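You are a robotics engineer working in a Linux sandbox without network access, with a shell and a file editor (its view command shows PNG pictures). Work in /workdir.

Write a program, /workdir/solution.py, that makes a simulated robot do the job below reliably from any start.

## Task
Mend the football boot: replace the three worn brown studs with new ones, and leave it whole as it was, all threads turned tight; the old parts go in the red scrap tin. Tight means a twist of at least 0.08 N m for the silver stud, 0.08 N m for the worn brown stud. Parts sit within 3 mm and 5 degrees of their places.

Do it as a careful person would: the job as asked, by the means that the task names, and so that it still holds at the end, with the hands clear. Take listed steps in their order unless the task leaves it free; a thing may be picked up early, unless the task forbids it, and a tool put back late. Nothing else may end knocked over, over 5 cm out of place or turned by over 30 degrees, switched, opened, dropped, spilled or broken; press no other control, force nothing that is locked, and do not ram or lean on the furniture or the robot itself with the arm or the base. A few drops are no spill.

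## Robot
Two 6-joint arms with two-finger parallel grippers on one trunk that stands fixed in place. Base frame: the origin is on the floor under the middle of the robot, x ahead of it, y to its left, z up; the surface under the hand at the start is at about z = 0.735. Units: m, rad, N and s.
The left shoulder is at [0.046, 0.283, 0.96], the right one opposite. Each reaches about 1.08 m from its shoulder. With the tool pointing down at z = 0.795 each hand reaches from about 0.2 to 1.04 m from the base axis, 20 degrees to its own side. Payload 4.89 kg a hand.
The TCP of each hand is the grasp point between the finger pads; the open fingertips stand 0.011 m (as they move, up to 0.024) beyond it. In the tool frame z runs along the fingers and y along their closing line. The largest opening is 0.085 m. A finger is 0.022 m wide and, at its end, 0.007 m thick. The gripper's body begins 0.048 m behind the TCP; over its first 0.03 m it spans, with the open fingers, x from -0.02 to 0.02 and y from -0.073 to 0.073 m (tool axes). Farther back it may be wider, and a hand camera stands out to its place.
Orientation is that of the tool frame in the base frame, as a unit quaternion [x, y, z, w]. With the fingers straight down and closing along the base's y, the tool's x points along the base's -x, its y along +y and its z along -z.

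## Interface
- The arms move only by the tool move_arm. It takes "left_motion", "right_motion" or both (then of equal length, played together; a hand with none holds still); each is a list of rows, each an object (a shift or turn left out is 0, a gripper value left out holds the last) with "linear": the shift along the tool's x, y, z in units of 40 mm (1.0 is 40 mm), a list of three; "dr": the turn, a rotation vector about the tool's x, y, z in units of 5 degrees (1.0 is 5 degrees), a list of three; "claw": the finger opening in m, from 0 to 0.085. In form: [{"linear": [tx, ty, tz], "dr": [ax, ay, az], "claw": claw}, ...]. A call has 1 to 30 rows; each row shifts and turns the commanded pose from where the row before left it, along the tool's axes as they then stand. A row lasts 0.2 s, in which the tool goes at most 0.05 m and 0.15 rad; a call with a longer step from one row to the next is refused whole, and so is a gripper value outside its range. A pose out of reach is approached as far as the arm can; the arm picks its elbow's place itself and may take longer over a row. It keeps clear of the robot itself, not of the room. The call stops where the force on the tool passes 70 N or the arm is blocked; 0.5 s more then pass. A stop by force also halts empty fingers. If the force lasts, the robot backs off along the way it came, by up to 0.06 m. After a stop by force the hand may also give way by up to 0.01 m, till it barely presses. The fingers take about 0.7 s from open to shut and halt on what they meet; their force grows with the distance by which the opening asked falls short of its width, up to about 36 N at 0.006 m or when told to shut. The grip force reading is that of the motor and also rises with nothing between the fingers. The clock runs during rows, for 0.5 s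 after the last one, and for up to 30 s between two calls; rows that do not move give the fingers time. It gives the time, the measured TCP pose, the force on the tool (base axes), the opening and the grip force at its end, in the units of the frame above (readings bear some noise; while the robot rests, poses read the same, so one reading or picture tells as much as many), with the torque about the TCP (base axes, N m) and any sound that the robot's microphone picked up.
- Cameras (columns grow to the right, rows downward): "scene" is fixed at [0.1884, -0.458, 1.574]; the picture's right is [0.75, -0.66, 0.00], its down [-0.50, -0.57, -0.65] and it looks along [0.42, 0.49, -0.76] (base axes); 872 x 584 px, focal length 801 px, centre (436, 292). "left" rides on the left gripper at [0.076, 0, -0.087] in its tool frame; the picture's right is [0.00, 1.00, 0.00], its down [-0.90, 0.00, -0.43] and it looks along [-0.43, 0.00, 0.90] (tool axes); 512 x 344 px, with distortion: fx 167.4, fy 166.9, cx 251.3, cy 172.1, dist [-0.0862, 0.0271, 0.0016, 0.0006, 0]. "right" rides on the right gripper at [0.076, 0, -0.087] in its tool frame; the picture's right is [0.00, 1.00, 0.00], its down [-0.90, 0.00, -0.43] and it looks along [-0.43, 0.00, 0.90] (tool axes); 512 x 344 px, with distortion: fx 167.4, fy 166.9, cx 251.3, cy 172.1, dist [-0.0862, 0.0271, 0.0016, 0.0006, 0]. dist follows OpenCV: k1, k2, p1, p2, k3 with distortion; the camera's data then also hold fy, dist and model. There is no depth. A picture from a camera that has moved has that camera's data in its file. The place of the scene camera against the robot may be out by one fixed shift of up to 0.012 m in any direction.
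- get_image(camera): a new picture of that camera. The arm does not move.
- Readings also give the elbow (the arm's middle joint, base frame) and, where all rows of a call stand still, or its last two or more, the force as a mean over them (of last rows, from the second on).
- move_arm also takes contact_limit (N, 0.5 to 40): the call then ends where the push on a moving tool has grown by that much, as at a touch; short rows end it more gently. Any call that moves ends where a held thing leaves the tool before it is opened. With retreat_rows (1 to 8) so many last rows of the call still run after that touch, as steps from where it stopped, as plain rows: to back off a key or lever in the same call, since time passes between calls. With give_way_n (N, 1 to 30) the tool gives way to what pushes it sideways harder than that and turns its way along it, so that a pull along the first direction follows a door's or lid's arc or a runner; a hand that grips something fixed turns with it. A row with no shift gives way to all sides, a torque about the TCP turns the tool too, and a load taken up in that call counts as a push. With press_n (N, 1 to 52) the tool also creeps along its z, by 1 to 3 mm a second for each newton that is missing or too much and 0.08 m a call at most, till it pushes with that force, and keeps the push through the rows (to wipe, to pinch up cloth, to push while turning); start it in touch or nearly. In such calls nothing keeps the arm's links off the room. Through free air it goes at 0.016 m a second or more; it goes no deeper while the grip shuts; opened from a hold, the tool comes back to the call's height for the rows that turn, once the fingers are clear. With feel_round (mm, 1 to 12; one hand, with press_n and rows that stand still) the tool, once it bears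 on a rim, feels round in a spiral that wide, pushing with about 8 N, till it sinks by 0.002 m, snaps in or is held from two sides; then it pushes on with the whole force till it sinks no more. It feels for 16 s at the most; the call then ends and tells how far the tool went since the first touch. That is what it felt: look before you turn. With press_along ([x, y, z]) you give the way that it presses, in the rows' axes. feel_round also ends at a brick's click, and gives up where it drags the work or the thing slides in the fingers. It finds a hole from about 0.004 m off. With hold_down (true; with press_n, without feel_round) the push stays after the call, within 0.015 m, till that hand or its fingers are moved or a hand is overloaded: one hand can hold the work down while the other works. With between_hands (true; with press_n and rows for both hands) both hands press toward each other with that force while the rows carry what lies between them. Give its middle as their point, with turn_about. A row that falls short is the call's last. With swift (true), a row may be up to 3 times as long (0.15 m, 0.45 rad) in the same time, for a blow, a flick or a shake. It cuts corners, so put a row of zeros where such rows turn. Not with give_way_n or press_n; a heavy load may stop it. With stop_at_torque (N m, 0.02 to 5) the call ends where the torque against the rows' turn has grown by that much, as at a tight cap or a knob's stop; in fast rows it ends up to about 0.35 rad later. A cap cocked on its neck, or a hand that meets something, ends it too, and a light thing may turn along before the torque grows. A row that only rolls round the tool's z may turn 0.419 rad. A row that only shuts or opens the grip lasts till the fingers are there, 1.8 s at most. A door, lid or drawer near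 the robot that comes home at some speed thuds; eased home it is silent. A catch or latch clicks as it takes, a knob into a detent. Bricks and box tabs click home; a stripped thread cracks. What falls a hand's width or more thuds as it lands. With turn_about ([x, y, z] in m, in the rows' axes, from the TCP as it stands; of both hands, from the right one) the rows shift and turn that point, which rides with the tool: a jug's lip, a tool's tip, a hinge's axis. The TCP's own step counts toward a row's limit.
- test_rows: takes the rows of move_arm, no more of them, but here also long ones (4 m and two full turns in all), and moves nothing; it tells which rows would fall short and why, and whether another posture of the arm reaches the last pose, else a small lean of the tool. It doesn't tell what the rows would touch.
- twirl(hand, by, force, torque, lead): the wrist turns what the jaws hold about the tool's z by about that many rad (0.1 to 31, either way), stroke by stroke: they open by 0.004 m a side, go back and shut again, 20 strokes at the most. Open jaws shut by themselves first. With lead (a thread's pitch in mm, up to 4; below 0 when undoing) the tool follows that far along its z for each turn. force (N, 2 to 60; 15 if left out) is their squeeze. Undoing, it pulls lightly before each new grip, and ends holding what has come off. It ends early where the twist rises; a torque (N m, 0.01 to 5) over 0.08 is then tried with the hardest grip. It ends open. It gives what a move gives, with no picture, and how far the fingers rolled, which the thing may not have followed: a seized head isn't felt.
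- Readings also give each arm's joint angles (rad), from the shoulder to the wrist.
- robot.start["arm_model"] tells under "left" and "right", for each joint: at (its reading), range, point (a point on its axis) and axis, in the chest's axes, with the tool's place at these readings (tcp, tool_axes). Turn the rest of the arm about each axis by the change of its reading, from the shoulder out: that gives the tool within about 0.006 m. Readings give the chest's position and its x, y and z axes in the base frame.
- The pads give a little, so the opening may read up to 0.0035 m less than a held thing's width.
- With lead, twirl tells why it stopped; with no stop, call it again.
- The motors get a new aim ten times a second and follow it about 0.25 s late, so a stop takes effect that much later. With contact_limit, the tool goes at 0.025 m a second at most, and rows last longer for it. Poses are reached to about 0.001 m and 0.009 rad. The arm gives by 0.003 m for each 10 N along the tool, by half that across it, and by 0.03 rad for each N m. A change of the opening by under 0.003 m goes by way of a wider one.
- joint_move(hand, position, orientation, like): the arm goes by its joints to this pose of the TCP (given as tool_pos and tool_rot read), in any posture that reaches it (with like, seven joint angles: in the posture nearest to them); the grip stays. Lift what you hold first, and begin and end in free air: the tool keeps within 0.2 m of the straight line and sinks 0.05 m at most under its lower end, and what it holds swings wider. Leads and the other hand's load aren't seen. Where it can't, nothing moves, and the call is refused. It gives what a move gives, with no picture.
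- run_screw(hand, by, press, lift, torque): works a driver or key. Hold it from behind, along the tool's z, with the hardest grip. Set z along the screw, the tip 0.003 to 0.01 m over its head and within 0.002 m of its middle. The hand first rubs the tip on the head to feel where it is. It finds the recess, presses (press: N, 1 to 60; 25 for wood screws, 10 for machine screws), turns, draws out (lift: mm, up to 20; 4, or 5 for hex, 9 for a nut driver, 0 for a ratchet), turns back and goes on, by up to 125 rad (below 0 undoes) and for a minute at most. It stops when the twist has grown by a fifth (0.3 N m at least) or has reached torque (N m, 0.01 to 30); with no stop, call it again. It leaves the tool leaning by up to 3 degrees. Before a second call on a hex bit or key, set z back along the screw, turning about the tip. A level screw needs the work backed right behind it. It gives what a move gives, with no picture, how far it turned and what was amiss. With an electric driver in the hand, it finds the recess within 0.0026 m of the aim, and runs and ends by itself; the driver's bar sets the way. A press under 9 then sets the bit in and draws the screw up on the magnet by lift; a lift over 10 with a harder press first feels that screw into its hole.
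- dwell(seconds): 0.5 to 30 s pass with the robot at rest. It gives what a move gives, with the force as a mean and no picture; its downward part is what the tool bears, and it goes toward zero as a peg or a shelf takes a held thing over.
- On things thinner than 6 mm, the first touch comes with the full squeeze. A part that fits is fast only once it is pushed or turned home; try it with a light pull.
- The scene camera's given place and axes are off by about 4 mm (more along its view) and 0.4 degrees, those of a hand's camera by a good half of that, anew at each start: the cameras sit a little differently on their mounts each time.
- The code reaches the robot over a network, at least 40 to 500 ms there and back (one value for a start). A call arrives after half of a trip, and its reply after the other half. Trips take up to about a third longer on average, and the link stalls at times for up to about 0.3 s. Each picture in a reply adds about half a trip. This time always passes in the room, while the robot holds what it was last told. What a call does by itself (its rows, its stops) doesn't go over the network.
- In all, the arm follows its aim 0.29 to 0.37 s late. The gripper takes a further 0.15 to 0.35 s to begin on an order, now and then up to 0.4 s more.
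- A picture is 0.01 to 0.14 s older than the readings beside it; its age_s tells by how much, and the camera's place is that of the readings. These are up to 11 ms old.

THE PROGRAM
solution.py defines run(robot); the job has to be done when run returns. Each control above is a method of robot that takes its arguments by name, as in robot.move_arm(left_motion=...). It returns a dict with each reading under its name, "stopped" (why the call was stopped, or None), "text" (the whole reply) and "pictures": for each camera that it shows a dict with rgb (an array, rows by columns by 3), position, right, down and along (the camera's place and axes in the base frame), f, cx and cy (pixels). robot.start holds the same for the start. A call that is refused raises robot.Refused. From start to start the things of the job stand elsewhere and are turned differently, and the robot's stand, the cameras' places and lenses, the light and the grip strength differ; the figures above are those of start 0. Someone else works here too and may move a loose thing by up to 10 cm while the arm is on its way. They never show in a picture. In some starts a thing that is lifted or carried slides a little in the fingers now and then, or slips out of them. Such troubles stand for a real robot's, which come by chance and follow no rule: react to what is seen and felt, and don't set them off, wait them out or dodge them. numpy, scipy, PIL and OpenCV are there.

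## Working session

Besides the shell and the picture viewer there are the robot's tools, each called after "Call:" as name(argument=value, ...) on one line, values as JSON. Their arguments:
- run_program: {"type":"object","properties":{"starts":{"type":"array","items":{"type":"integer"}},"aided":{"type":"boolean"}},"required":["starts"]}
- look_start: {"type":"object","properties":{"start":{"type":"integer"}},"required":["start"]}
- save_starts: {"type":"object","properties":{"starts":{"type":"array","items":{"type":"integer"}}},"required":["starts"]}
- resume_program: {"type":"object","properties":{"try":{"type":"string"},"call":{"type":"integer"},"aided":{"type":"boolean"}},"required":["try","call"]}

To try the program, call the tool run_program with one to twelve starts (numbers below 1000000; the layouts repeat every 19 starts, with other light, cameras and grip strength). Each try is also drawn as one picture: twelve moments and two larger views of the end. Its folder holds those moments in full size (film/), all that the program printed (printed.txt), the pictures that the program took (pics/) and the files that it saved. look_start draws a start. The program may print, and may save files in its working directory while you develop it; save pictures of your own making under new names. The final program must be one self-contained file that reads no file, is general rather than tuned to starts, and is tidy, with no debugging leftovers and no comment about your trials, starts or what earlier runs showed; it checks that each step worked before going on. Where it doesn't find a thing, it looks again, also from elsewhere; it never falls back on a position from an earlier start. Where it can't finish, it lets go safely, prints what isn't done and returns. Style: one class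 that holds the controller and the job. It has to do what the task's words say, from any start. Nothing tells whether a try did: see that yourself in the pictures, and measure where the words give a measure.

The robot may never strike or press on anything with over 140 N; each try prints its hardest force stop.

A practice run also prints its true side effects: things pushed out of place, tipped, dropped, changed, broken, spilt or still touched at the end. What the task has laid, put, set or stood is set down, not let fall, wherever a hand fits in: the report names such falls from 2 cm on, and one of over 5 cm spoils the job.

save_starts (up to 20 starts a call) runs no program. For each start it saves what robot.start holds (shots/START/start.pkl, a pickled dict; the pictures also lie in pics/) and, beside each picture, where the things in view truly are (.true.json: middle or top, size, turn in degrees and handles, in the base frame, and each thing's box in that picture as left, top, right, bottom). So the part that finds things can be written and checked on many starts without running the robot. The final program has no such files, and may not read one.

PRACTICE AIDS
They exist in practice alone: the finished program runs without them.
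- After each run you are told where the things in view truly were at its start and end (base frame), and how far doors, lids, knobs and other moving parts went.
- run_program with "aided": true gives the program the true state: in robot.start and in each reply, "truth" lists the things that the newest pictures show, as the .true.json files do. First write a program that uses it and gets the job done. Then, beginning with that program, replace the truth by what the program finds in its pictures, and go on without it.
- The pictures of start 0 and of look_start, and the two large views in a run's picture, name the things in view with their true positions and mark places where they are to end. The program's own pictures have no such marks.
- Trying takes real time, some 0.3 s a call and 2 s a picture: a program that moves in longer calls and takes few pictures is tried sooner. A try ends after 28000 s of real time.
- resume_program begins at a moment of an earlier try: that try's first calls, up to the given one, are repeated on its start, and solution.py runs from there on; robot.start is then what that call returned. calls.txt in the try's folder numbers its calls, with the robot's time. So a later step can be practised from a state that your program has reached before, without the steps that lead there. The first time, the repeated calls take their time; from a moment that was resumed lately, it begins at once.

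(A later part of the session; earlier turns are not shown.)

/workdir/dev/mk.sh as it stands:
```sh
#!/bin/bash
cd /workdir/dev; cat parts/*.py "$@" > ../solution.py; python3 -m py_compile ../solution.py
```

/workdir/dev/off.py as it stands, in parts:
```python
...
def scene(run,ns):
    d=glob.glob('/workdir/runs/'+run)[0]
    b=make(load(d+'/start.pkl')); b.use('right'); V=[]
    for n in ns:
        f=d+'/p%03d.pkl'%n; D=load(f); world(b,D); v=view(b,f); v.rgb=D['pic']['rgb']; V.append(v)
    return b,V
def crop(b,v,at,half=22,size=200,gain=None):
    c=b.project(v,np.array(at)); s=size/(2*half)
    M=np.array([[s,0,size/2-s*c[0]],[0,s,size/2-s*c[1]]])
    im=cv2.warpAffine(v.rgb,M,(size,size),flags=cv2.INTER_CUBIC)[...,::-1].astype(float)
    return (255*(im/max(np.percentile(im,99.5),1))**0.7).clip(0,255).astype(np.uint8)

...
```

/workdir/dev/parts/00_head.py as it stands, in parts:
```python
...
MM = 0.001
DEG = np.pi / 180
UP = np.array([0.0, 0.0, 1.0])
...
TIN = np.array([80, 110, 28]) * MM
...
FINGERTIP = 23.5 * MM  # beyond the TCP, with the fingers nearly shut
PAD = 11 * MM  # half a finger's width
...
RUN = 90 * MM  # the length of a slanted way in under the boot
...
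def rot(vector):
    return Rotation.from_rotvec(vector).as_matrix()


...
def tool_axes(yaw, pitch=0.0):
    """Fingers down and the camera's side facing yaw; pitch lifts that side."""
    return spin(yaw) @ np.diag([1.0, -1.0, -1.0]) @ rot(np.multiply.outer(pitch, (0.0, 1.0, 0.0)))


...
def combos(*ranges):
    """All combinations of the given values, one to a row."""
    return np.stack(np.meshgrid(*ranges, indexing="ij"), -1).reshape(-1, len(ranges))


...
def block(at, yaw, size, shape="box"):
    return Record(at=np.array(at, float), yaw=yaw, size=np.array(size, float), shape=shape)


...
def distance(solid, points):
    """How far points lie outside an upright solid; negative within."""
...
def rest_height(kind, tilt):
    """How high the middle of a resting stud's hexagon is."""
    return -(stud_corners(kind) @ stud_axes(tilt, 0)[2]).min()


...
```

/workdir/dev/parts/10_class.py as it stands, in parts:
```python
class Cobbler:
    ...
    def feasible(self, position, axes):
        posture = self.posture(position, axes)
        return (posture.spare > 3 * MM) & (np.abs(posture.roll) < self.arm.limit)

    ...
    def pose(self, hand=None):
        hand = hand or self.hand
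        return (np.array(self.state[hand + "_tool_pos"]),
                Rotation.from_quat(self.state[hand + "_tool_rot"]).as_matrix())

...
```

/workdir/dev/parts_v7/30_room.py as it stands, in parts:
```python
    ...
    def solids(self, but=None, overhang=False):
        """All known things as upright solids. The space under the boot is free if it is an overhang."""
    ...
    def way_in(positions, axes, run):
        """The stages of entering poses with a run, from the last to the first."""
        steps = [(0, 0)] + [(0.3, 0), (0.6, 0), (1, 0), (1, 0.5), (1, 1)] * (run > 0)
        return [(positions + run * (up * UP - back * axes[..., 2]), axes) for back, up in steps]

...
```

Call:
run_program(starts=[207,126,131,132,133,134,135,136,137,138,139,140], aided=true)

```text
start 207: the program ran to its end; ended at 1499 s after 784 calls; force stops 0; side effects: none; picture: runs/030_start207/film.png
truly, at the start (base frame, m): silver stud middle [0.742, 0.099, 0.746], turned -134.0 degrees; silver stud middle [0.799, 0.048, 0.853], turned -90.0 degrees; silver stud middle [0.749, -0.074, 0.853], turned -90.0 degrees; silver stud middle [0.883, -0.028, 0.746], turned -107.0 degrees; silver stud middle [0.654, 0.035, 0.746], turned -47.0 degrees; silver stud middle [0.806, -0.13, 0.853], turned -90.0 degrees; worn brown stud middle [0.757, 0.048, 0.849], turned -90.0 degrees; worn brown stud middle [0.807, -0.074, 0.849], turned -90.0 degrees; worn brown stud middle [0.756, -0.13, 0.849], turned -90.0 degrees; scrap tin top [0.775, -0.207, 0.739], turned 125.0 degrees; red lace middle [0.77, 0.312, 0.745]; red lace tip middle [0.765, 0.322, 0.738], turned -91.0 degrees; stud holder middle [0.778, 0.142, 0.745], turned -90.0 degrees
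truly, at the end (base frame, m): silver stud middle [0.757, 0.048, 0.853], turned 176.0 degrees; silver stud middle [0.799, 0.048, 0.853], turned -90.0 degrees; silver stud middle [0.749, -0.074, 0.853], turned -90.0 degrees; silver stud middle [0.756, -0.13, 0.853], turned -139.0 degrees; silver stud middle [0.807, -0.074, 0.853], turned -16.0 degrees; silver stud middle [0.806, -0.13, 0.853], turned -90.0 degrees; worn brown stud middle [0.774, -0.241, 0.747], turned 75.0 degrees; worn brown stud middle [0.759, -0.214, 0.746], turned 92.0 degrees; worn brown stud middle [0.799, -0.214, 0.747], turned 120.0 degrees; scrap tin top [0.777, -0.206, 0.739], turned 126.0 degrees; red scrap tin middle [0.777, -0.206, 0.749], turned 126.0 degrees; leaflet middle [1.039, -0.081, 0.868], turned -81.0 degrees; stud holder middle [0.778, 0.142, 0.745], turned -90.0 degrees
DROP brown [101.  56.  57.]
Looking again, since the stud slipped out of the fingers.

start 126: the program ran to its end; ended at 1954 s after 901 calls; force stops 0; side effects: worn stud was dropped, not set down; picture: runs/030_start126/film.png
truly, at the start (base frame, m): silver stud middle [0.721, -0.085, 0.746], turned 131.0 degrees; silver stud middle [0.849, 0.048, 0.853], turned -90.0 degrees; silver stud middle [0.799, -0.074, 0.853], turned -90.0 degrees; silver stud middle [0.758, 0.164, 0.746], turned 85.0 degrees; silver stud middle [0.856, -0.13, 0.853], turned -90.0 degrees; worn brown stud middle [0.807, 0.048, 0.849], turned -90.0 degrees; worn brown stud middle [0.857, -0.074, 0.849], turned -90.0 degrees; worn brown stud middle [0.806, -0.13, 0.849], turned -90.0 degrees; scrap tin top [0.845, -0.209, 0.739], turned 71.0 degrees; red scrap tin middle [0.845, -0.209, 0.749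], turned 71.0 degrees
truly, at the end (base frame, m): silver stud middle [0.806, -0.13, 0.853], turned -79.0 degrees; silver stud middle [0.849, 0.048, 0.853], turned -90.0 degrees; silver stud middle [0.799, -0.074, 0.853], turned -90.0 degrees; silver stud middle [0.807, 0.048, 0.853], turned -66.0 degrees; silver stud middle [0.857, -0.074, 0.853], turned 121.0 degrees; silver stud middle [0.856, -0.13, 0.853], turned -90.0 degrees; worn brown stud middle [0.858, -0.21, 0.746], turned 48.0 degrees; worn brown stud middle [0.827, -0.219, 0.747], turned 75.0 degrees; worn brown stud middle [0.883, -0.157, 0.743], turned 145.0 degrees; scrap tin top [0.845, -0.208, 0.739], turned 71.0 degrees; red scrap tin middle [0.845, -0.208, 0.749], turned 71.0 degrees; leaflet middle [1.097, -0.12, 0.868], turned -94.0 degrees; stud holder middle [0.758, 0.124, 0.745], turned -53.0 degrees
DROP brown [97. -3. 44.]
Looking again, since the stud slipped out of the fingers.
DROP brown [116.  62.  54.]
Looking again, since the stud slipped out of the fingers.
Looking again, since there is no room to take a brown stud.
Looking again, since the fingers met something on their way to a stud.
Looking again, since the hand did not get where it was sent.
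Looking again, since the fingers met something on their way to a stud.
Not done: only 2 of the 3 worn studs were set down in the tin.

start 131: the program ran to its end; ended at 1788 s after 820 calls; force stops 0; side effects: none; picture: runs/030_start131/film.png
truly, at the start (base frame, m): silver stud middle [0.742, 0.099, 0.746], turned -134.0 degrees; silver stud middle [0.799, 0.048, 0.853], turned -90.0 degrees; silver stud middle [0.749, -0.074, 0.853], turned -90.0 degrees; silver stud middle [0.883, -0.028, 0.746], turned -107.0 degrees; silver stud middle [0.654, 0.035, 0.746], turned -47.0 degrees; silver stud middle [0.806, -0.13, 0.853], turned -90.0 degrees; worn brown stud middle [0.757, 0.048, 0.849], turned -90.0 degrees; worn brown stud middle [0.807, -0.074, 0.849], turned -90.0 degrees; worn brown stud middle [0.756, -0.13, 0.849], turned -90.0 degrees; scrap tin top [0.775, -0.207, 0.739], turned 125.0 degrees; red scrap tin middle [0.775, -0.207, 0.749], turned 125.0 degrees; stud holder middle [0.778, 0.142, 0.745], turned -90.0 degrees; red lace middle [0.77, 0.312, 0.745]
truly, at the end (base frame, m): silver stud middle [0.757, 0.048, 0.853], turned 115.0 degrees; silver stud middle [0.799, 0.048, 0.853], turned -90.0 degrees; silver stud middle [0.749, -0.074, 0.853], turned -90.0 degrees; silver stud middle [0.807, -0.074, 0.853], turned 45.0 degrees; silver stud middle [0.756, -0.13, 0.853], turned -17.0 degrees; silver stud middle [0.806, -0.13, 0.853], turned -90.0 degrees; worn brown stud middle [0.774, -0.222, 0.747], turned -82.0 degrees; worn brown stud middle [0.758, -0.211, 0.746], turned 82.0 degrees; worn brown stud middle [0.8, -0.204, 0.747], turned 120.0 degrees; scrap tin top [0.775, -0.207, 0.739], turned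 125.0 degrees; red scrap tin middle [0.775, -0.207, 0.749], turned 125.0 degrees; leaflet middle [1.039, -0.081, 0.868], turned -81.0 degrees; stud holder middle [0.778, 0.142, 0.745], turned -90.0 degrees
DROP brown [94. 20. 45.]
Looking again, since the stud slipped out of the fingers.
DROP brown [ 87. -23.  35.]
Looking again, since the stud slipped out of the fingers.

start 132: the program ran to its end; ended at 1543 s after 745 calls; force stops 0; side effects: worn stud was dropped, not set down; picture: runs/030_start132/film.png
truly, at the start (base frame, m): silver stud middle [0.73, -0.044, 0.746], turned -44.0 degrees; silver stud middle [0.649, -0.002, 0.853], turned -90.0 degrees; silver stud middle [0.599, -0.124, 0.853], turned -90.0 degrees; silver stud middle [0.749, -0.132, 0.746], turned -89.0 degrees; silver stud middle [0.618, 0.146, 0.746], turned -131.0 degrees; silver stud middle [0.656, -0.18, 0.853], turned -90.0 degrees; worn brown stud middle [0.607, -0.002, 0.849], turned -90.0 degrees; worn brown stud middle [0.657, -0.124, 0.849], turned -90.0 degrees; worn brown stud middle [0.606, -0.18, 0.849], turned -90.0 degrees; scrap tin top [0.651, -0.254, 0.739], turned 95.0 degrees; red scrap tin middle [0.651, -0.254, 0.749], turned 95.0 degrees; stud holder middle [0.628, 0.092, 0.745], turned -90.0 degrees; red lace middle [0.62, 0.263, 0.745]; red lace tip middle [0.615, 0.272, 0.738], turned -91.0 degrees; leaflet middle [0.893, -0.275, 0.868], turned -88.0 degrees
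truly, at the end (base frame, m): silver stud middle [0.606, -0.18, 0.853], turned 101.0 degrees; silver stud middle [0.649, -0.002, 0.853], turned -90.0 degrees; silver stud middle [0.599, -0.124, 0.853], turned -90.0 degrees; silver stud middle [0.657, -0.124, 0.853], turned -135.0 degrees; silver stud middle [0.607, -0.002, 0.853], turned -64.0 degrees; silver stud middle [0.656, -0.18, 0.853], turned -90.0 degrees; worn brown stud middle [0.672, -0.256, 0.746], turned 56.0 degrees; worn brown stud middle [0.686, -0.246, 0.747], turned 76.0 degrees; worn brown stud middle [0.641, -0.269, 0.747], turned 106.0 degrees; scrap tin top [0.651, -0.254, 0.739], turned 95.0 degrees; red scrap tin middle [0.651, -0.254, 0.749], turned 95.0 degrees; leaflet middle [0.893, -0.275, 0.868], turned -88.0 degrees; stud holder middle [0.628, 0.092, 0.745], turned -90.0 degrees
DROP brown [111. -13.  43.]
Looking again, since the stud slipped out of the fingers.
DROP brown [143.  48.  55.]
Looking again, since the stud slipped out of the fingers.

start 133: the program ran to its end; ended at 1448 s after 672 calls; force stops 0; side effects: none; picture: runs/030_start133/film.png
truly, at the start (base frame, m): silver stud middle [0.519, 0.054, 0.746], turned -129.0 degrees; silver stud middle [0.599, 0.048, 0.853], turned -90.0 degrees; silver stud middle [0.549, -0.074, 0.853], turned -90.0 degrees; silver stud middle [0.599, 0.106, 0.746], turned -164.0 degrees; silver stud middle [0.669, -0.163, 0.746], turned -68.0 degrees; silver stud middle [0.606, -0.13, 0.853], turned -90.0 degrees; worn brown stud middle [0.557, 0.048, 0.849], turned -90.0 degrees; worn brown stud middle [0.607, -0.074, 0.849], turned -90.0 degrees; worn brown stud middle [0.556, -0.13, 0.849],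 turned -90.0 degrees; scrap tin top [0.578, -0.263, 0.739], turned -90.0 degrees; stud holder middle [0.578, 0.142, 0.745], turned -90.0 degrees; red scrap tin middle [0.578, -0.263, 0.749], turned -90.0 degrees; red lace middle [0.569, 0.312, 0.745]; red lace tip middle [0.565, 0.322, 0.738], turned -91.0 degrees; leaflet middle [0.841, -0.08, 0.868], turned -100.0 degrees
truly, at the end (base frame, m): silver stud middle [0.607, -0.074, 0.853], turned -130.0 degrees; silver stud middle [0.599, 0.048, 0.853], turned -90.0 degrees; silver stud middle [0.549, -0.074, 0.853], turned -90.0 degrees; silver stud middle [0.556, -0.13, 0.853], turned -133.0 degrees; silver stud middle [0.557, 0.048, 0.853], turned -72.0 degrees; silver stud middle [0.606, -0.13, 0.853], turned -90.0 degrees; worn brown stud middle [0.585, -0.262, 0.747], turned 45.0 degrees; worn brown stud middle [0.554, -0.26, 0.747], turned 0.0 degrees; worn brown stud middle [0.609, -0.265, 0.747], turned 0.0 degrees; scrap tin top [0.578, -0.263, 0.739], turned -90.0 degrees; red scrap tin middle [0.578, -0.263, 0.749], turned -90.0 degrees; leaflet middle [0.841, -0.08, 0.868], turned -100.0 degrees; stud holder middle [0.578, 0.142, 0.745], turned -90.0 degrees
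DROP brown [211. -25. -91.]
DROP silver [ -46. -150.  -88.]

start 134: the program ran to its end; ended at 2307 s after 1022 calls; force stops 0; side effects: worn stud was dropped, not set down; picture: runs/030_start134/film.png
truly, at the start (base frame, m): silver stud middle [0.489, 0.016, 0.746], turned -50.0 degrees; silver stud middle [0.649, -0.002, 0.853], turned -90.0 degrees; silver stud middle [0.599, -0.124, 0.853], turned -90.0 degrees; silver stud middle [0.656, 0.046, 0.746], turned -144.0 degrees; silver stud middle [0.55, 0.139, 0.746], turned -13.0 degrees; silver stud middle [0.656, -0.18, 0.853], turned -90.0 degrees; worn brown stud middle [0.607, -0.002, 0.849], turned -90.0 degrees; worn brown stud middle [0.657, -0.124, 0.849], turned -90.0 degrees; worn brown stud middle [0.606, -0.18, 0.849], turned -90.0 degrees; scrap tin top [0.526, -0.136, 0.739], turned -37.0 degrees; stud holder middle [0.628, 0.092, 0.745], turned -90.0 degrees; red lace middle [0.62, 0.262, 0.745]; red scrap tin middle [0.526, -0.136, 0.749], turned -37.0 degrees; red lace tip middle [0.615, 0.272, 0.738], turned -91.0 degrees; leaflet middle [0.914, -0.149, 0.868], turned -88.0 degrees
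truly, at the end (base frame, m): silver stud middle [0.606, -0.18, 0.853], turned -93.0 degrees; silver stud middle [0.649, -0.002, 0.853], turned -90.0 degrees; silver stud middle [0.599, -0.124, 0.853], turned -90.0 degrees; silver stud middle [0.607, -0.002, 0.853], turned -124.0 degrees; silver stud middle [0.657, -0.124, 0.853], turned 45.0 degrees; silver stud middle [0.656, -0.18, 0.853], turned -90.0 degrees; worn brown stud middle [0.561, -0.076, 0.742], turned 35.0 degrees; worn brown stud middle [0.509, -0.159, 0.747], turned -75.0 degrees; worn brown stud middle [0.521, -0.133, 0.747], turned 149.0 degrees; scrap tin top [0.526, -0.136, 0.739], turned -37.0 degrees; red scrap tin middle [0.526, -0.136, 0.749], turned -37.0 degrees; leaflet middle [0.914, -0.149, 0.868], turned -88.0 degrees; stud holder middle [0.628, 0.092, 0.745], turned -90.0 degrees
DROP brown [-23. -65.  55.]
Looking again, since the stud slipped out of the fingers.
DROP brown [-50. -47.  51.]
Looking again, since the stud slipped out of the fingers.
Looking again, since there is no room to take a brown stud.
Looking again, since the fingers met something on their way to a stud.
Looking again, since there is no room to take a brown stud.
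Looking again, since there is no room to take a brown stud.
Not done: only 2 of the 3 worn studs were set down in the tin.

start 135: the program ran to its end; ended at 1445 s after 737 calls; force stops 0; side effects: none; picture: runs/030_start135/film.png
truly, at the start (base frame, m): silver stud middle [0.488, 0.035, 0.746], turned -146.0 degrees; silver stud middle [0.599, 0.048, 0.853], turned -90.0 degrees; silver stud middle [0.549, -0.074, 0.853], turned -90.0 degrees; silver stud middle [0.688, -0.02, 0.746], turned 45.0 degrees; silver stud middle [0.692, -0.091, 0.746], turned -18.0 degrees; silver stud middle [0.606, -0.13, 0.853], turned -90.0 degrees; worn brown stud middle [0.557, 0.048, 0.849], turned -90.0 degrees; worn brown stud middle [0.607, -0.074, 0.849], turned -90.0 degrees; worn brown stud middle [0.556, -0.13, 0.849], turned -90.0 degrees; scrap tin top [0.568, -0.22, 0.739], turned -14.0 degrees; stud holder middle [0.578, 0.142, 0.745], turned -90.0 degrees; red lace middle [0.569, 0.312, 0.745]; red lace tip middle [0.565, 0.322, 0.738], turned -91.0 degrees; red scrap tin middle [0.568, -0.22, 0.749], turned -14.0 degrees; leaflet middle [0.856, -0.098, 0.868], turned -88.0 degrees
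truly, at the end (base frame, m): silver stud middle [0.557, 0.048, 0.853], turned 63.0 degrees; silver stud middle [0.599, 0.048, 0.853], turned -90.0 degrees; silver stud middle [0.549, -0.074, 0.853], turned -90.0 degrees; silver stud middle [0.556, -0.13, 0.853], turned 33.0 degrees; silver stud middle [0.607, -0.074, 0.853], turned -9.0 degrees; silver stud middle [0.606, -0.13, 0.853], turned -90.0 degrees; worn brown stud middle [0.56, -0.247, 0.747], turned 15.0 degrees; worn brown stud middle [0.569, -0.219, 0.747], turned 75.0 degrees; worn brown stud middle [0.572, -0.197, 0.746], turned 88.0 degrees; scrap tin top [0.568, -0.22, 0.739], turned -14.0 degrees; red scrap tin middle [0.568, -0.22, 0.749], turned -14.0 degrees; leaflet middle [0.856, -0.098, 0.868], turned -88.0 degrees; stud holder middle [0.578, 0.142, 0.745], turned -90.0 degrees

start 136: the program ran to its end; ended at 1407 s after 740 calls; force stops 0; side effects: none; picture: runs/030_start136/film.png
truly, at the start (base frame, m): silver stud middle [0.665, -0.062, 0.746], turned -145.0 degrees; silver stud middle [0.799, -0.052, 0.853], turned -90.0 degrees; silver stud middle [0.749, -0.174, 0.853], turned -90.0 degrees; silver stud middle [0.678, -0.214, 0.746], turned -137.0 degrees; silver stud middle [0.644, -0.136, 0.746], turned 113.0 degrees; silver stud middle [0.806, -0.23, 0.853], turned -90.0 degrees; worn brown stud middle [0.757, -0.052, 0.849], turned -90.0 degrees; worn brown stud middle [0.807, -0.174, 0.849], turned -90.0 degrees; worn brown stud middle [0.756, -0.23, 0.849], turned -90.0 degrees; scrap tin top [0.778, -0.363, 0.739], turned -90.0 degrees; red scrap tin middle [0.778, -0.363, 0.749], turned -90.0 degrees; stud holder middle [0.778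, 0.042, 0.745], turned -90.0 degrees; red lace middle [0.77, 0.213, 0.745]
truly, at the end (base frame, m): silver stud middle [0.807, -0.174, 0.853], turned -21.0 degrees; silver stud middle [0.799, -0.052, 0.853], turned -90.0 degrees; silver stud middle [0.749, -0.174, 0.853], turned -90.0 degrees; silver stud middle [0.757, -0.052, 0.853], turned 34.0 degrees; silver stud middle [0.756, -0.23, 0.853], turned 154.0 degrees; silver stud middle [0.806, -0.23, 0.853], turned -90.0 degrees; worn brown stud middle [0.785, -0.348, 0.747], turned -150.0 degrees; worn brown stud middle [0.804, -0.363, 0.747], turned 0.0 degrees; worn brown stud middle [0.767, -0.363, 0.746], turned 102.0 degrees; scrap tin top [0.779, -0.363, 0.739], turned -90.0 degrees; leaflet middle [0.967, -0.199, 0.868], turned -92.0 degrees; red scrap tin middle [0.779, -0.363, 0.749], turned -90.0 degrees; stud holder middle [0.778, 0.042, 0.745], turned -90.0 degrees
DROP brown [128. -76.  46.]
Looking again, since the stud slipped out of the fingers.
DROP brown [152. -49.  40.]
Looking again, since the stud slipped out of the fingers.

start 137: the program ran to its end; ended at 1566 s after 709 calls; force stops 0; side effects: worn stud was dropped, not set down; picture: runs/030_start137/film.png
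truly, at the start (base frame, m): silver stud middle [0.594, 0.161, 0.746], turned -81.0 degrees; silver stud middle [0.699, 0.048, 0.853], turned -90.0 degrees; silver stud middle [0.649, -0.074, 0.853], turned -90.0 degrees; silver stud middle [0.789, -0.117, 0.746], turned -143.0 degrees; silver stud middle [0.772, 0.13, 0.746], turned 45.0 degrees; silver stud middle [0.706, -0.13, 0.853], turned -90.0 degrees; worn brown stud middle [0.657, 0.048, 0.849], turned -90.0 degrees; worn brown stud middle [0.707, -0.074, 0.849], turned -90.0 degrees; worn brown stud middle [0.656, -0.13, 0.849], turned -90.0 degrees; scrap tin top [0.685, -0.207, 0.739], turned 111.0 degrees; red lace middle [0.67, 0.312, 0.745]; red lace tip middle [0.665, 0.322, 0.738], turned -91.0 degrees; stud holder middle [0.678, 0.142, 0.745], turned -90.0 degrees; red scrap tin middle [0.685, -0.207, 0.749], turned 111.0 degrees
truly, at the end (base frame, m): silver stud middle [0.707, -0.074, 0.853], turned -72.0 degrees; silver stud middle [0.699, 0.048, 0.853], turned -90.0 degrees; silver stud middle [0.649, -0.074, 0.853], turned -90.0 degrees; silver stud middle [0.656, -0.13, 0.853], turned 45.0 degrees; silver stud middle [0.657, 0.048, 0.853], turned -122.0 degrees; silver stud middle [0.706, -0.13, 0.853], turned -90.0 degrees; worn brown stud middle [0.67, -0.222, 0.746], turned 54.0 degrees; worn brown stud middle [0.699, -0.203, 0.746], turned 91.0 degrees; worn brown stud middle [0.652, -0.206, 0.747], turned -168.0 degrees; scrap tin top [0.685, -0.207, 0.739], turned 111.0 degrees; red scrap tin middle [0.685, -0.207, 0.749], turned 111.0 degrees; leaflet middle [0.935, -0.077, 0.868], turned -96.0 degrees; stud holder middle [0.678, 0.142, 0.745], turned -90.0 degrees
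DROP brown [149. -10.  -9.]
Looking again, since the stud slipped out of the fingers.
DROP silver [34. 51. 51.]
Looking again, since the stud slipped out of the fingers.

start 138: the program ran to its end; ended at 1601 s after 819 calls; force stops 0; side effects: none; picture: runs/030_start138/film.png
truly, at the start (base frame, m): silver stud middle [0.49, 0.085, 0.743], turned -115.0 degrees; silver stud middle [0.699, -0.002, 0.853], turned -90.0 degrees; silver stud middle [0.649, -0.124, 0.853], turned -90.0 degrees; silver stud middle [0.778, -0.074, 0.746], turned 32.0 degrees; silver stud middle [0.699, 0.15, 0.743], turned -164.0 degrees; silver stud middle [0.706, -0.18, 0.853], turned -90.0 degrees; worn brown stud middle [0.657, -0.002, 0.849], turned -90.0 degrees; worn brown stud middle [0.707, -0.124, 0.849], turned -90.0 degrees; worn brown stud middle [0.656, -0.18, 0.849], turned -90.0 degrees; scrap tin top [0.59, -0.252, 0.739], turned -106.0 degrees; red lace middle [0.67, 0.262, 0.745]; red lace tip middle [0.665, 0.272, 0.738], turned -91.0 degrees; stud holder middle [0.611, 0.117, 0.745], turned -98.0 degrees; red scrap tin middle [0.59, -0.252, 0.749], turned -106.0 degrees; lacing chart middle [0.988, 0.402, 0.87], turned -90.0 degrees
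truly, at the end (base frame, m): silver stud middle [0.656, -0.18, 0.853], turned 160.0 degrees; silver stud middle [0.699, -0.002, 0.853], turned -90.0 degrees; silver stud middle [0.649, -0.124, 0.853], turned -90.0 degrees; silver stud middle [0.707, -0.124, 0.853], turned 164.0 degrees; silver stud middle [0.657, -0.002, 0.853], turned 174.0 degrees; silver stud middle [0.706, -0.18, 0.853], turned -90.0 degrees; worn brown stud middle [0.561, -0.244, 0.747], turned 162.0 degrees; worn brown stud middle [0.594, -0.26, 0.747], turned 75.0 degrees; worn brown stud middle [0.589, -0.228, 0.747], turned -89.0 degrees; scrap tin top [0.59, -0.252, 0.739], turned -107.0 degrees; red scrap tin middle [0.59, -0.252, 0.749], turned -107.0 degrees; leaflet middle [0.943, -0.198, 0.868], turned -97.0 degrees; stud holder middle [0.611, 0.117, 0.745], turned -98.0 degrees
DROP brown [ 92. -64.  44.]
Looking again, since the stud slipped out of the fingers.
Looking again, since the stud slipped out of the fingers.
DROP brown [ 83. -16.  56.]
Looking again, since the stud slipped out of the fingers.

start 139: the program ran to its end; ended at 1615 s after 807 calls; force stops 0; side effects: none; picture: runs/030_start139/film.png
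truly, at the start (base frame, m): silver stud middle [0.535, -0.047, 0.746], turned 156.0 degrees; silver stud middle [0.699, -0.002, 0.853], turned -90.0 degrees; silver stud middle [0.649, -0.124, 0.853], turned -90.0 degrees; silver stud middle [0.601, -0.057, 0.746], turned 144.0 degrees; silver stud middle [0.63, 0.134, 0.746], turned 45.0 degrees; silver stud middle [0.706, -0.18, 0.853], turned -90.0 degrees; worn brown stud middle [0.657, -0.002, 0.849], turned -90.0 degrees; worn brown stud middle [0.707, -0.124, 0.849], turned -90.0 degrees; worn brown stud middle [0.656, -0.18, 0.849], turned -90.0 degrees; scrap tin top [0.706, -0.266, 0.739], turned 122.0 degrees; stud holder middle [0.678, 0.092, 0.745], turned -90.0 degrees; red lace middle [0.67, 0.263, 0.745]; red lace tip middle [0.665, 0.272, 0.738], turned -91.0 degrees; red scrap tin middle [0.706, -0.266, 0.749], turned 122.0 degrees; leaflet middle [0.895, -0.117, 0.868], turned -89.0 degrees
truly, at the end (base frame, m): silver stud middle [0.656, -0.18, 0.853], turned 160.0 degrees; silver stud middle [0.699, -0.002, 0.853], turned -90.0 degrees; silver stud middle [0.649, -0.124, 0.853], turned -90.0 degrees; silver stud middle [0.707, -0.124, 0.853], turned -76.0 degrees; silver stud middle [0.657, -0.002, 0.853], turned 114.0 degrees; silver stud middle [0.706, -0.18, 0.853], turned -90.0 degrees; worn brown stud middle [0.705, -0.286, 0.747], turned 120.0 degrees; worn brown stud middle [0.695, -0.262, 0.747], turned -11.0 degrees; worn brown stud middle [0.714, -0.258, 0.746], turned 122.0 degrees; scrap tin top [0.708, -0.261, 0.739], turned 122.0 degrees; red scrap tin middle [0.708, -0.261, 0.749], turned 122.0 degrees; leaflet middle [0.895, -0.117, 0.868], turned -89.0 degrees;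 stud holder middle [0.678, 0.092, 0.745], turned -90.0 degrees
DROP brown [-98. -22.  40.]
Looking again, since the stud slipped out of the fingers.
DROP brown [ 87. 109.  51.]
Looking again, since the stud slipped out of the fingers.

start 140: the program ran to its end; ended at 1905 s after 826 calls; force stops 0; side effects: none; picture: runs/030_start140/film.png
truly, at the start (base frame, m): silver stud middle [0.607, 0.151, 0.746], turned 126.0 degrees; silver stud middle [0.649, -0.002, 0.853], turned -90.0 degrees; silver stud middle [0.599, -0.124, 0.853], turned -90.0 degrees; silver stud middle [0.496, -0.055, 0.746], turned 55.0 degrees; silver stud middle [0.537, -0.037, 0.746], turned 54.0 degrees; silver stud middle [0.656, -0.18, 0.853], turned -90.0 degrees; worn brown stud middle [0.607, -0.002, 0.849], turned -90.0 degrees; worn brown stud middle [0.657, -0.124, 0.849], turned -90.0 degrees; worn brown stud middle [0.606, -0.18, 0.849], turned -90.0 degrees; scrap tin top [0.514, -0.159, 0.739], turned -146.0 degrees; red scrap tin middle [0.514, -0.159, 0.749], turned -146.0 degrees; red lace middle [0.62, 0.262, 0.745]; red lace tip middle [0.615, 0.272, 0.738], turned -91.0 degrees; stud holder middle [0.628, 0.092, 0.745], turned -90.0 degrees; leaflet middle [0.845, -0.119, 0.868], turned -87.0 degrees; lacing chart middle [0.938, 0.402, 0.87], turned -90.0 degrees
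truly, at the end (base frame, m): silver stud middle [0.657, -0.124, 0.853], turned 103.0 degrees; silver stud middle [0.649, -0.002, 0.853], turned -90.0 degrees; silver stud middle [0.599, -0.124, 0.853], turned -90.0 degrees; silver stud middle [0.606, -0.18, 0.853], turned 118.0 degrees; silver stud middle [0.607, -0.002, 0.853], turned 116.0 degrees; silver stud middle [0.656, -0.18, 0.853], turned -90.0 degrees; worn brown stud middle [0.51, -0.167, 0.747], turned -15.0 degrees; worn brown stud middle [0.517, -0.137, 0.747], turned 30.0 degrees; worn brown stud middle [0.531, -0.162, 0.747], turned 31.0 degrees; scrap tin top [0.514, -0.159, 0.739], turned -146.0 degrees; red scrap tin middle [0.514, -0.159, 0.749], turned -146.0 degrees; leaflet middle [0.845, -0.119, 0.868], turned -87.0 degrees; stud holder middle [0.628, 0.092, 0.745], turned -90.0 degrees
Looking again, since the fingers did not close on a stud.
Looking again, since a silver stud is not where it was seen.
DROP silver [-98. -74.  16.]
Looking again, since the stud slipped out of the fingers.
```

```bash
cd /workdir/dev; ./mk.sh; tail -4 ../solution.py; for r in 126 134; do echo == $r; grep -n "GRASP\|MEASURE" /workdir/runs/030_start$r/log.txt | cut -c1-200 | head -44; done
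```

```text
def run(robot):
    Cobbler(robot).mend()
== 126
105:   MEASURE brown [13, 14, 15] [ 0.8238 -0.1476  0.8536] t0 y0 m0.76 [([0.856, -0.13, 0.853], -90.0, 0), ([0.825, -0.148, 0.852], 95.0, 0), ([0.806, -0.13, 0.849], -90.0, 0)]
106:   GRASP to t0 after 0 room 3.6 0.0 0.0
361:   MEASURE brown [32, 33, 34] [ 0.8817 -0.1596  0.7431] t90 y232 m0.92 [([0.883, -0.157, 0.743], 145.0, 90)]
362:   GRASP to t90 None 0.0 0.0
363:   GRASP to t90 None 0.09 0.0
364:   GRASP to t90 None 0.0 -0.003
365:   GRASP to t90 None 0.09 -0.003
390:   MEASURE brown [41, 42, 43] [ 0.8817 -0.1596  0.7431] t90 y232 m0.91 [([0.883, -0.157, 0.743], 145.0, 90)]
391:   GRASP to t90 None 0.0 0.0
392:   GRASP to t90 None 0.09 0.0
393:   GRASP to t90 after 10 room -1.6 0.0 -0.003
426:   MEASURE brown [50, 51, 52] [ 0.8811 -0.1596  0.7431] t90 y232 m0.93 [([0.883, -0.157, 0.743], 145.0, 90)]
427:   GRASP to t90 None 0.0 0.0
428:   GRASP to t90 None 0.09 0.0
429:   GRASP to t90 after -15 room -2.3 0.0 -0.003
459:   MEASURE brown [59, 60, 61] [ 0.8817 -0.1596  0.7443] t0 y29 m0.86 [([0.883, -0.157, 0.743], 145.0, 90)]
460:   GRASP to t0 None 0.0 0.0
461:   GRASP to t0 None 0.09 0.0
462:   GRASP to t0 None 0.0 -0.003
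463:   GRASP to t0 after 35 room -0.3 0.09 -0.003
568:   MEASURE brown [92, 93, 94] [ 0.7653 -0.2721  0.7431] t90 y232 m0.41 []
630:   MEASURE silver [121, 122, 123] [ 0.9075 -0.0663  0.7443] t0 y37 m0.87 [([0.908, -0.066, 0.746], 132.0, 0)]
631:   GRASP to t0 after 0 room 6.4 0.0 0.0
727:   MEASURE silver [124, 125, 126] [0.7575 0.1635 0.7443] t0 y52 m0.83 [([0.758, 0.164, 0.746], 85.0, 0), ([0.758, 0.124, 0.745], -53.0, 0)]
728:   GRASP to t0 after 0 room 3.2 0.0 0.0
824:   MEASURE silver [127, 128, 129] [ 0.72   -0.0849  0.7443] t0 y37 m0.86 [([0.721, -0.085, 0.746], 131.0, 0)]
825:   GRASP to t0 after 0 room 6.8 0.0 0.0
== 134
348:   MEASURE brown [26, 27, 28] [ 0.5608 -0.0785  0.7444] t0 y7 m0.94 [([0.561, -0.076, 0.742], 35.0, 40)]
349:   GRASP to t0 None 0.0 0.0
350:   GRASP to t0 None 0.09 0.0
351:   GRASP to t0 None 0.0 -0.003
352:   GRASP to t0 None 0.09 -0.003
379:   MEASURE brown [35, 36, 37] [ 0.5608 -0.0785  0.7444] t0 y52 m0.94 [([0.561, -0.076, 0.742], 35.0, 40)]
380:   GRASP to t0 None 0.0 0.0
381:   GRASP to t0 None 0.09 0.0
382:   GRASP to t0 after 0 room -2.9 0.0 -0.003
418:   MEASURE brown [44, 45, 46] [ 0.5608 -0.0785  0.7444] t0 y52 m0.94 [([0.561, -0.076, 0.742], 35.0, 40)]
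419:   GRASP to t0 None 0.0 0.0
420:   GRASP to t0 None 0.09 0.0
421:   GRASP to t0 None 0.0 -0.003
422:   GRASP to t0 None 0.09 -0.003
449:   MEASURE brown [53, 54, 55] [ 0.5608 -0.0785  0.7444] t0 y52 m0.94 [([0.561, -0.076, 0.742], 35.0, 40)]
450:   GRASP to t0 None 0.0 0.0
451:   GRASP to t0 None 0.09 0.0
452:   GRASP to t0 None 0.0 -0.003
453:   GRASP to t0 None 0.09 -0.003
501:   MEASURE brown [74, 75, 76] [0.3319 0.0325 0.7432] t90 y127 m0.91 [([0.331, 0.033, 0.743], 15.0, 180)]
502:   GRASP to t90 after 0 room 40.0 0.0 0.0
610:   MEASURE brown [105, 106, 107] [ 0.5674 -0.3221  0.7415] t180 y45 m0.36 []
686:   MEASURE silver [137, 138, 139] [0.6559 0.0457 0.7444] t0 y0 m0.85 [([0.656, 0.046, 0.746], -144.0, 0)]
687:   GRASP to t0 after -10 room 4.9 0.0 0.0
736:   MEASURE silver [140, 141, 142] [0.3789 0.0246 0.7444] t0 y7 m0.82 [([0.379, 0.025, 0.746], -137.0, 0)]
737:   GRASP to t0 after 0 room 40.0 0.0 0.0
849:   MEASURE silver [143, 144, 145] [0.5509 0.1387 0.7444] t0 y14 m0.77 [([0.55, 0.139, 0.746], -13.0, 0)]
850:   GRASP to t0 after 0 room 16.3 0.0 0.0
936:   MEASURE silver [146, 147, 148] [0.4894 0.0157 0.7444] t0 y45 m0.72 [([0.489, 0.016, 0.746], -50.0, 0)]
937:   GRASP to t0 after 0 room 22.2 0.0 0.0
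```

```bash
cd /workdir/dev; cat > t52.py <<'E'
from off import *
rows=[]
for run,ns,at in (('030_start126',(32,33,34),(0.883,-0.157,0.743)),('030_start134',(26,27,28),(0.561,-0.076,0.742)),('027_start126',(25,26,27),(0.883,-0.163,0.743))):
    b,V=scene(run,ns)
    plan=np.full((300,300,3),255,np.uint8); S=b.solids(None,True)[:4]+[block(b.tin.at,b.tin.yaw,TIN,'hollow')]
    t=np.linspace(-0.075,0.075,300); P=np.array(at)*(1,1,0)+combos(-t,-t,[0]).reshape(300,300,3)
    for z,c in ((0.1,(150,230,255)),(0.055,(60,180,220)),(0.02,(120,120,120)),(0.004,(0,0,0))):
        m=np.min([distance(s,P+UP*(b.table+z)) for s in S],0)<0; plan[m]=c
    cv2.circle(plan,(150,150),18,(0,0,255),1)
    rows.append(np.hstack([crop(b,v,at,60,300) for v in V]+[plan]))
cv2.imwrite('m.png',np.vstack(rows))
E
python3 t52.py
```

```text
(no output)
```

View /workdir/dev/m.png

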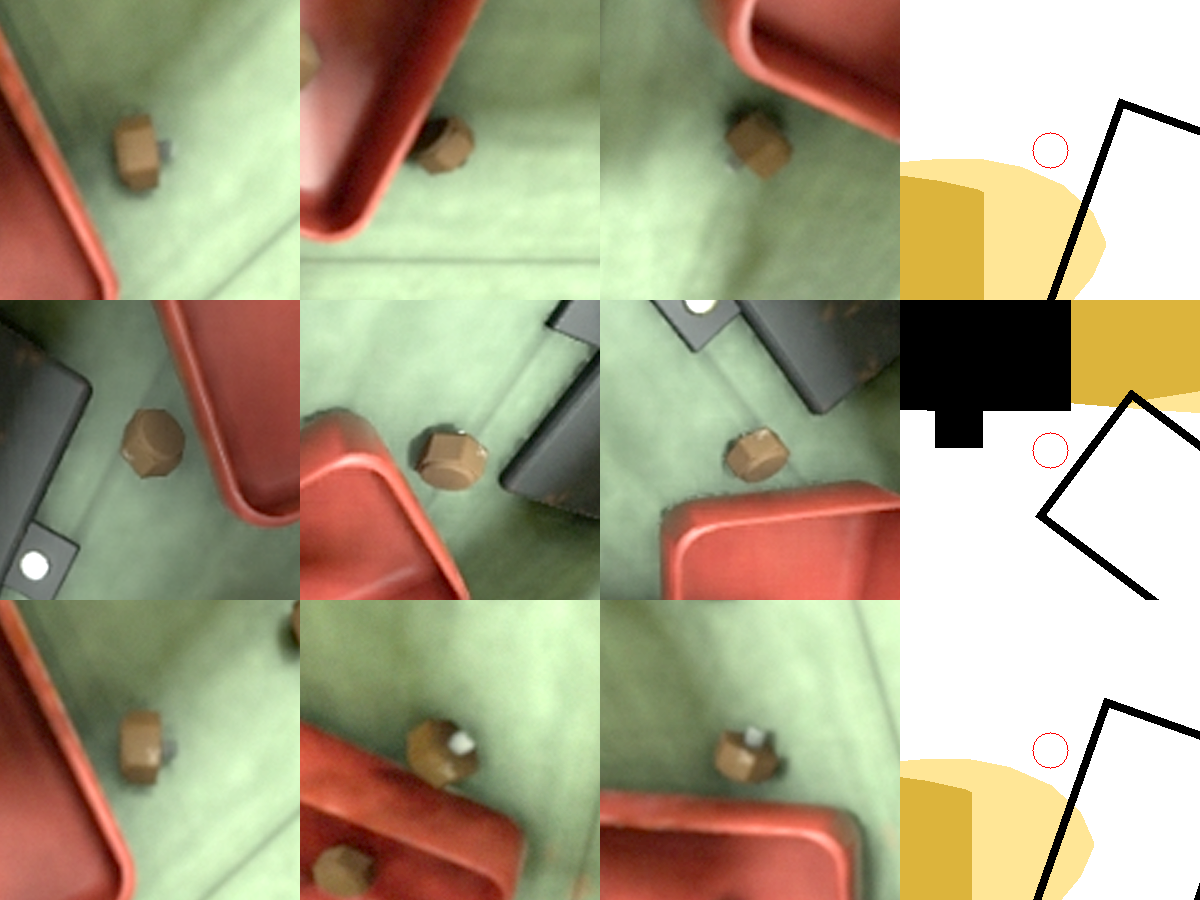

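```bash
cd /workdir/dev; cat > t53.py <<'E'
from off import *
cases=(('030_start126',(32,33,34),(0.8817,-0.1596,0.7431),90,232),('030_start134',(26,27,28),(0.5608,-0.0785,0.7444),0,7),('027_start126',(25,26,27),(0.8806,-0.165,0.7443),0,7))
for run,ns,at,tilt,yw in cases:
    b,V=scene(run,ns); b.held=None; b.loose=[]; b.aim=b.pose()
    st=Record(at=np.array(at),tilt=tilt*DEG,yaw=yw*DEG,kind='brown')
    for gap in (27*MM,23*MM):
      out=[]
      for bank in (0,8,14,20):
        yaw,pitch,aside,bk=combos(np.arange(0,360,15)*DEG,np.arange(-50,66,10)*DEG,np.array([-5,0,5])*MM,np.unique([-bank,bank])*DEG).T
        axes=tool_axes(st.yaw+yaw,pitch)@rot(np.outer(bk,(1,0,0)))
        h=rest_height('brown',st.tilt)-0.3*MM
        spare=h-PAD*np.abs(axes[:,2,0])-aside*axes[:,2,0]-(gap/2+7*MM)*np.abs(axes[:,2,1])
        depth=np.minimum(4*MM,spare/-axes[:,2,2])
        inside=np.column_stack([aside,0*aside,FINGERTIP-depth]); pos=st.at-np.einsum('nij,nj->ni',axes,inside)
        g=(depth>1.5*MM)&b.feasible(pos,axes)
        r=[]
        for rn in (0,RUN):
          room=np.full(g.sum(),0.1)
          for p,a in b.way_in(pos[g],axes[g],rn):
            k=room>-6*MM
            if k.any(): room[k]=np.minimum(room[k],b.room(zip(p[k],a[k]),gap,b.solids(None,rn>0)))
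          r.append('%.1f'%(1000*room.max(initial=-1)))
        out.append('bank%d n%d %s'%(bank,g.sum(),'/'.join(r)))
      print(run,gap,out,flush=True)
E
python3 t53.py
```

```text
030_start126 0.027 ['bank0 n429 -1.1/0.0', 'bank8 n649 -3.0/-0.6', 'bank14 n184 -1.7/-1.8', 'bank20 n0 -1000.0/-1000.0']
030_start126 0.023 ['bank0 n429 0.2/0.2', 'bank8 n715 -0.6/-1.0', 'bank14 n246 -5.0/-3.4', 'bank20 n0 -1000.0/-1000.0']
030_start134 0.027 ['bank0 n596 -3.7/-3.7', 'bank8 n915 -3.9/-3.9', 'bank14 n723 -3.6/-3.6', 'bank20 n138 -5.5/-5.5']
030_start134 0.023 ['bank0 n596 -4.3/-4.4', 'bank8 n915 -3.5/-3.5', 'bank14 n814 -2.7/-2.7', 'bank20 n229 -2.7/-2.7']
027_start126 0.027 ['bank0 n460 -5.8/-4.7', 'bank8 n725 -5.3/-1.6', 'bank14 n503 -6.6/-4.6', 'bank20 n95 -6.2/-6.2']
027_start126 0.023 ['bank0 n460 -4.3/-3.9', 'bank8 n725 -5.4/-0.8', 'bank14 n574 -6.0/-4.2', 'bank20 n157 -6.0/-6.0']
```

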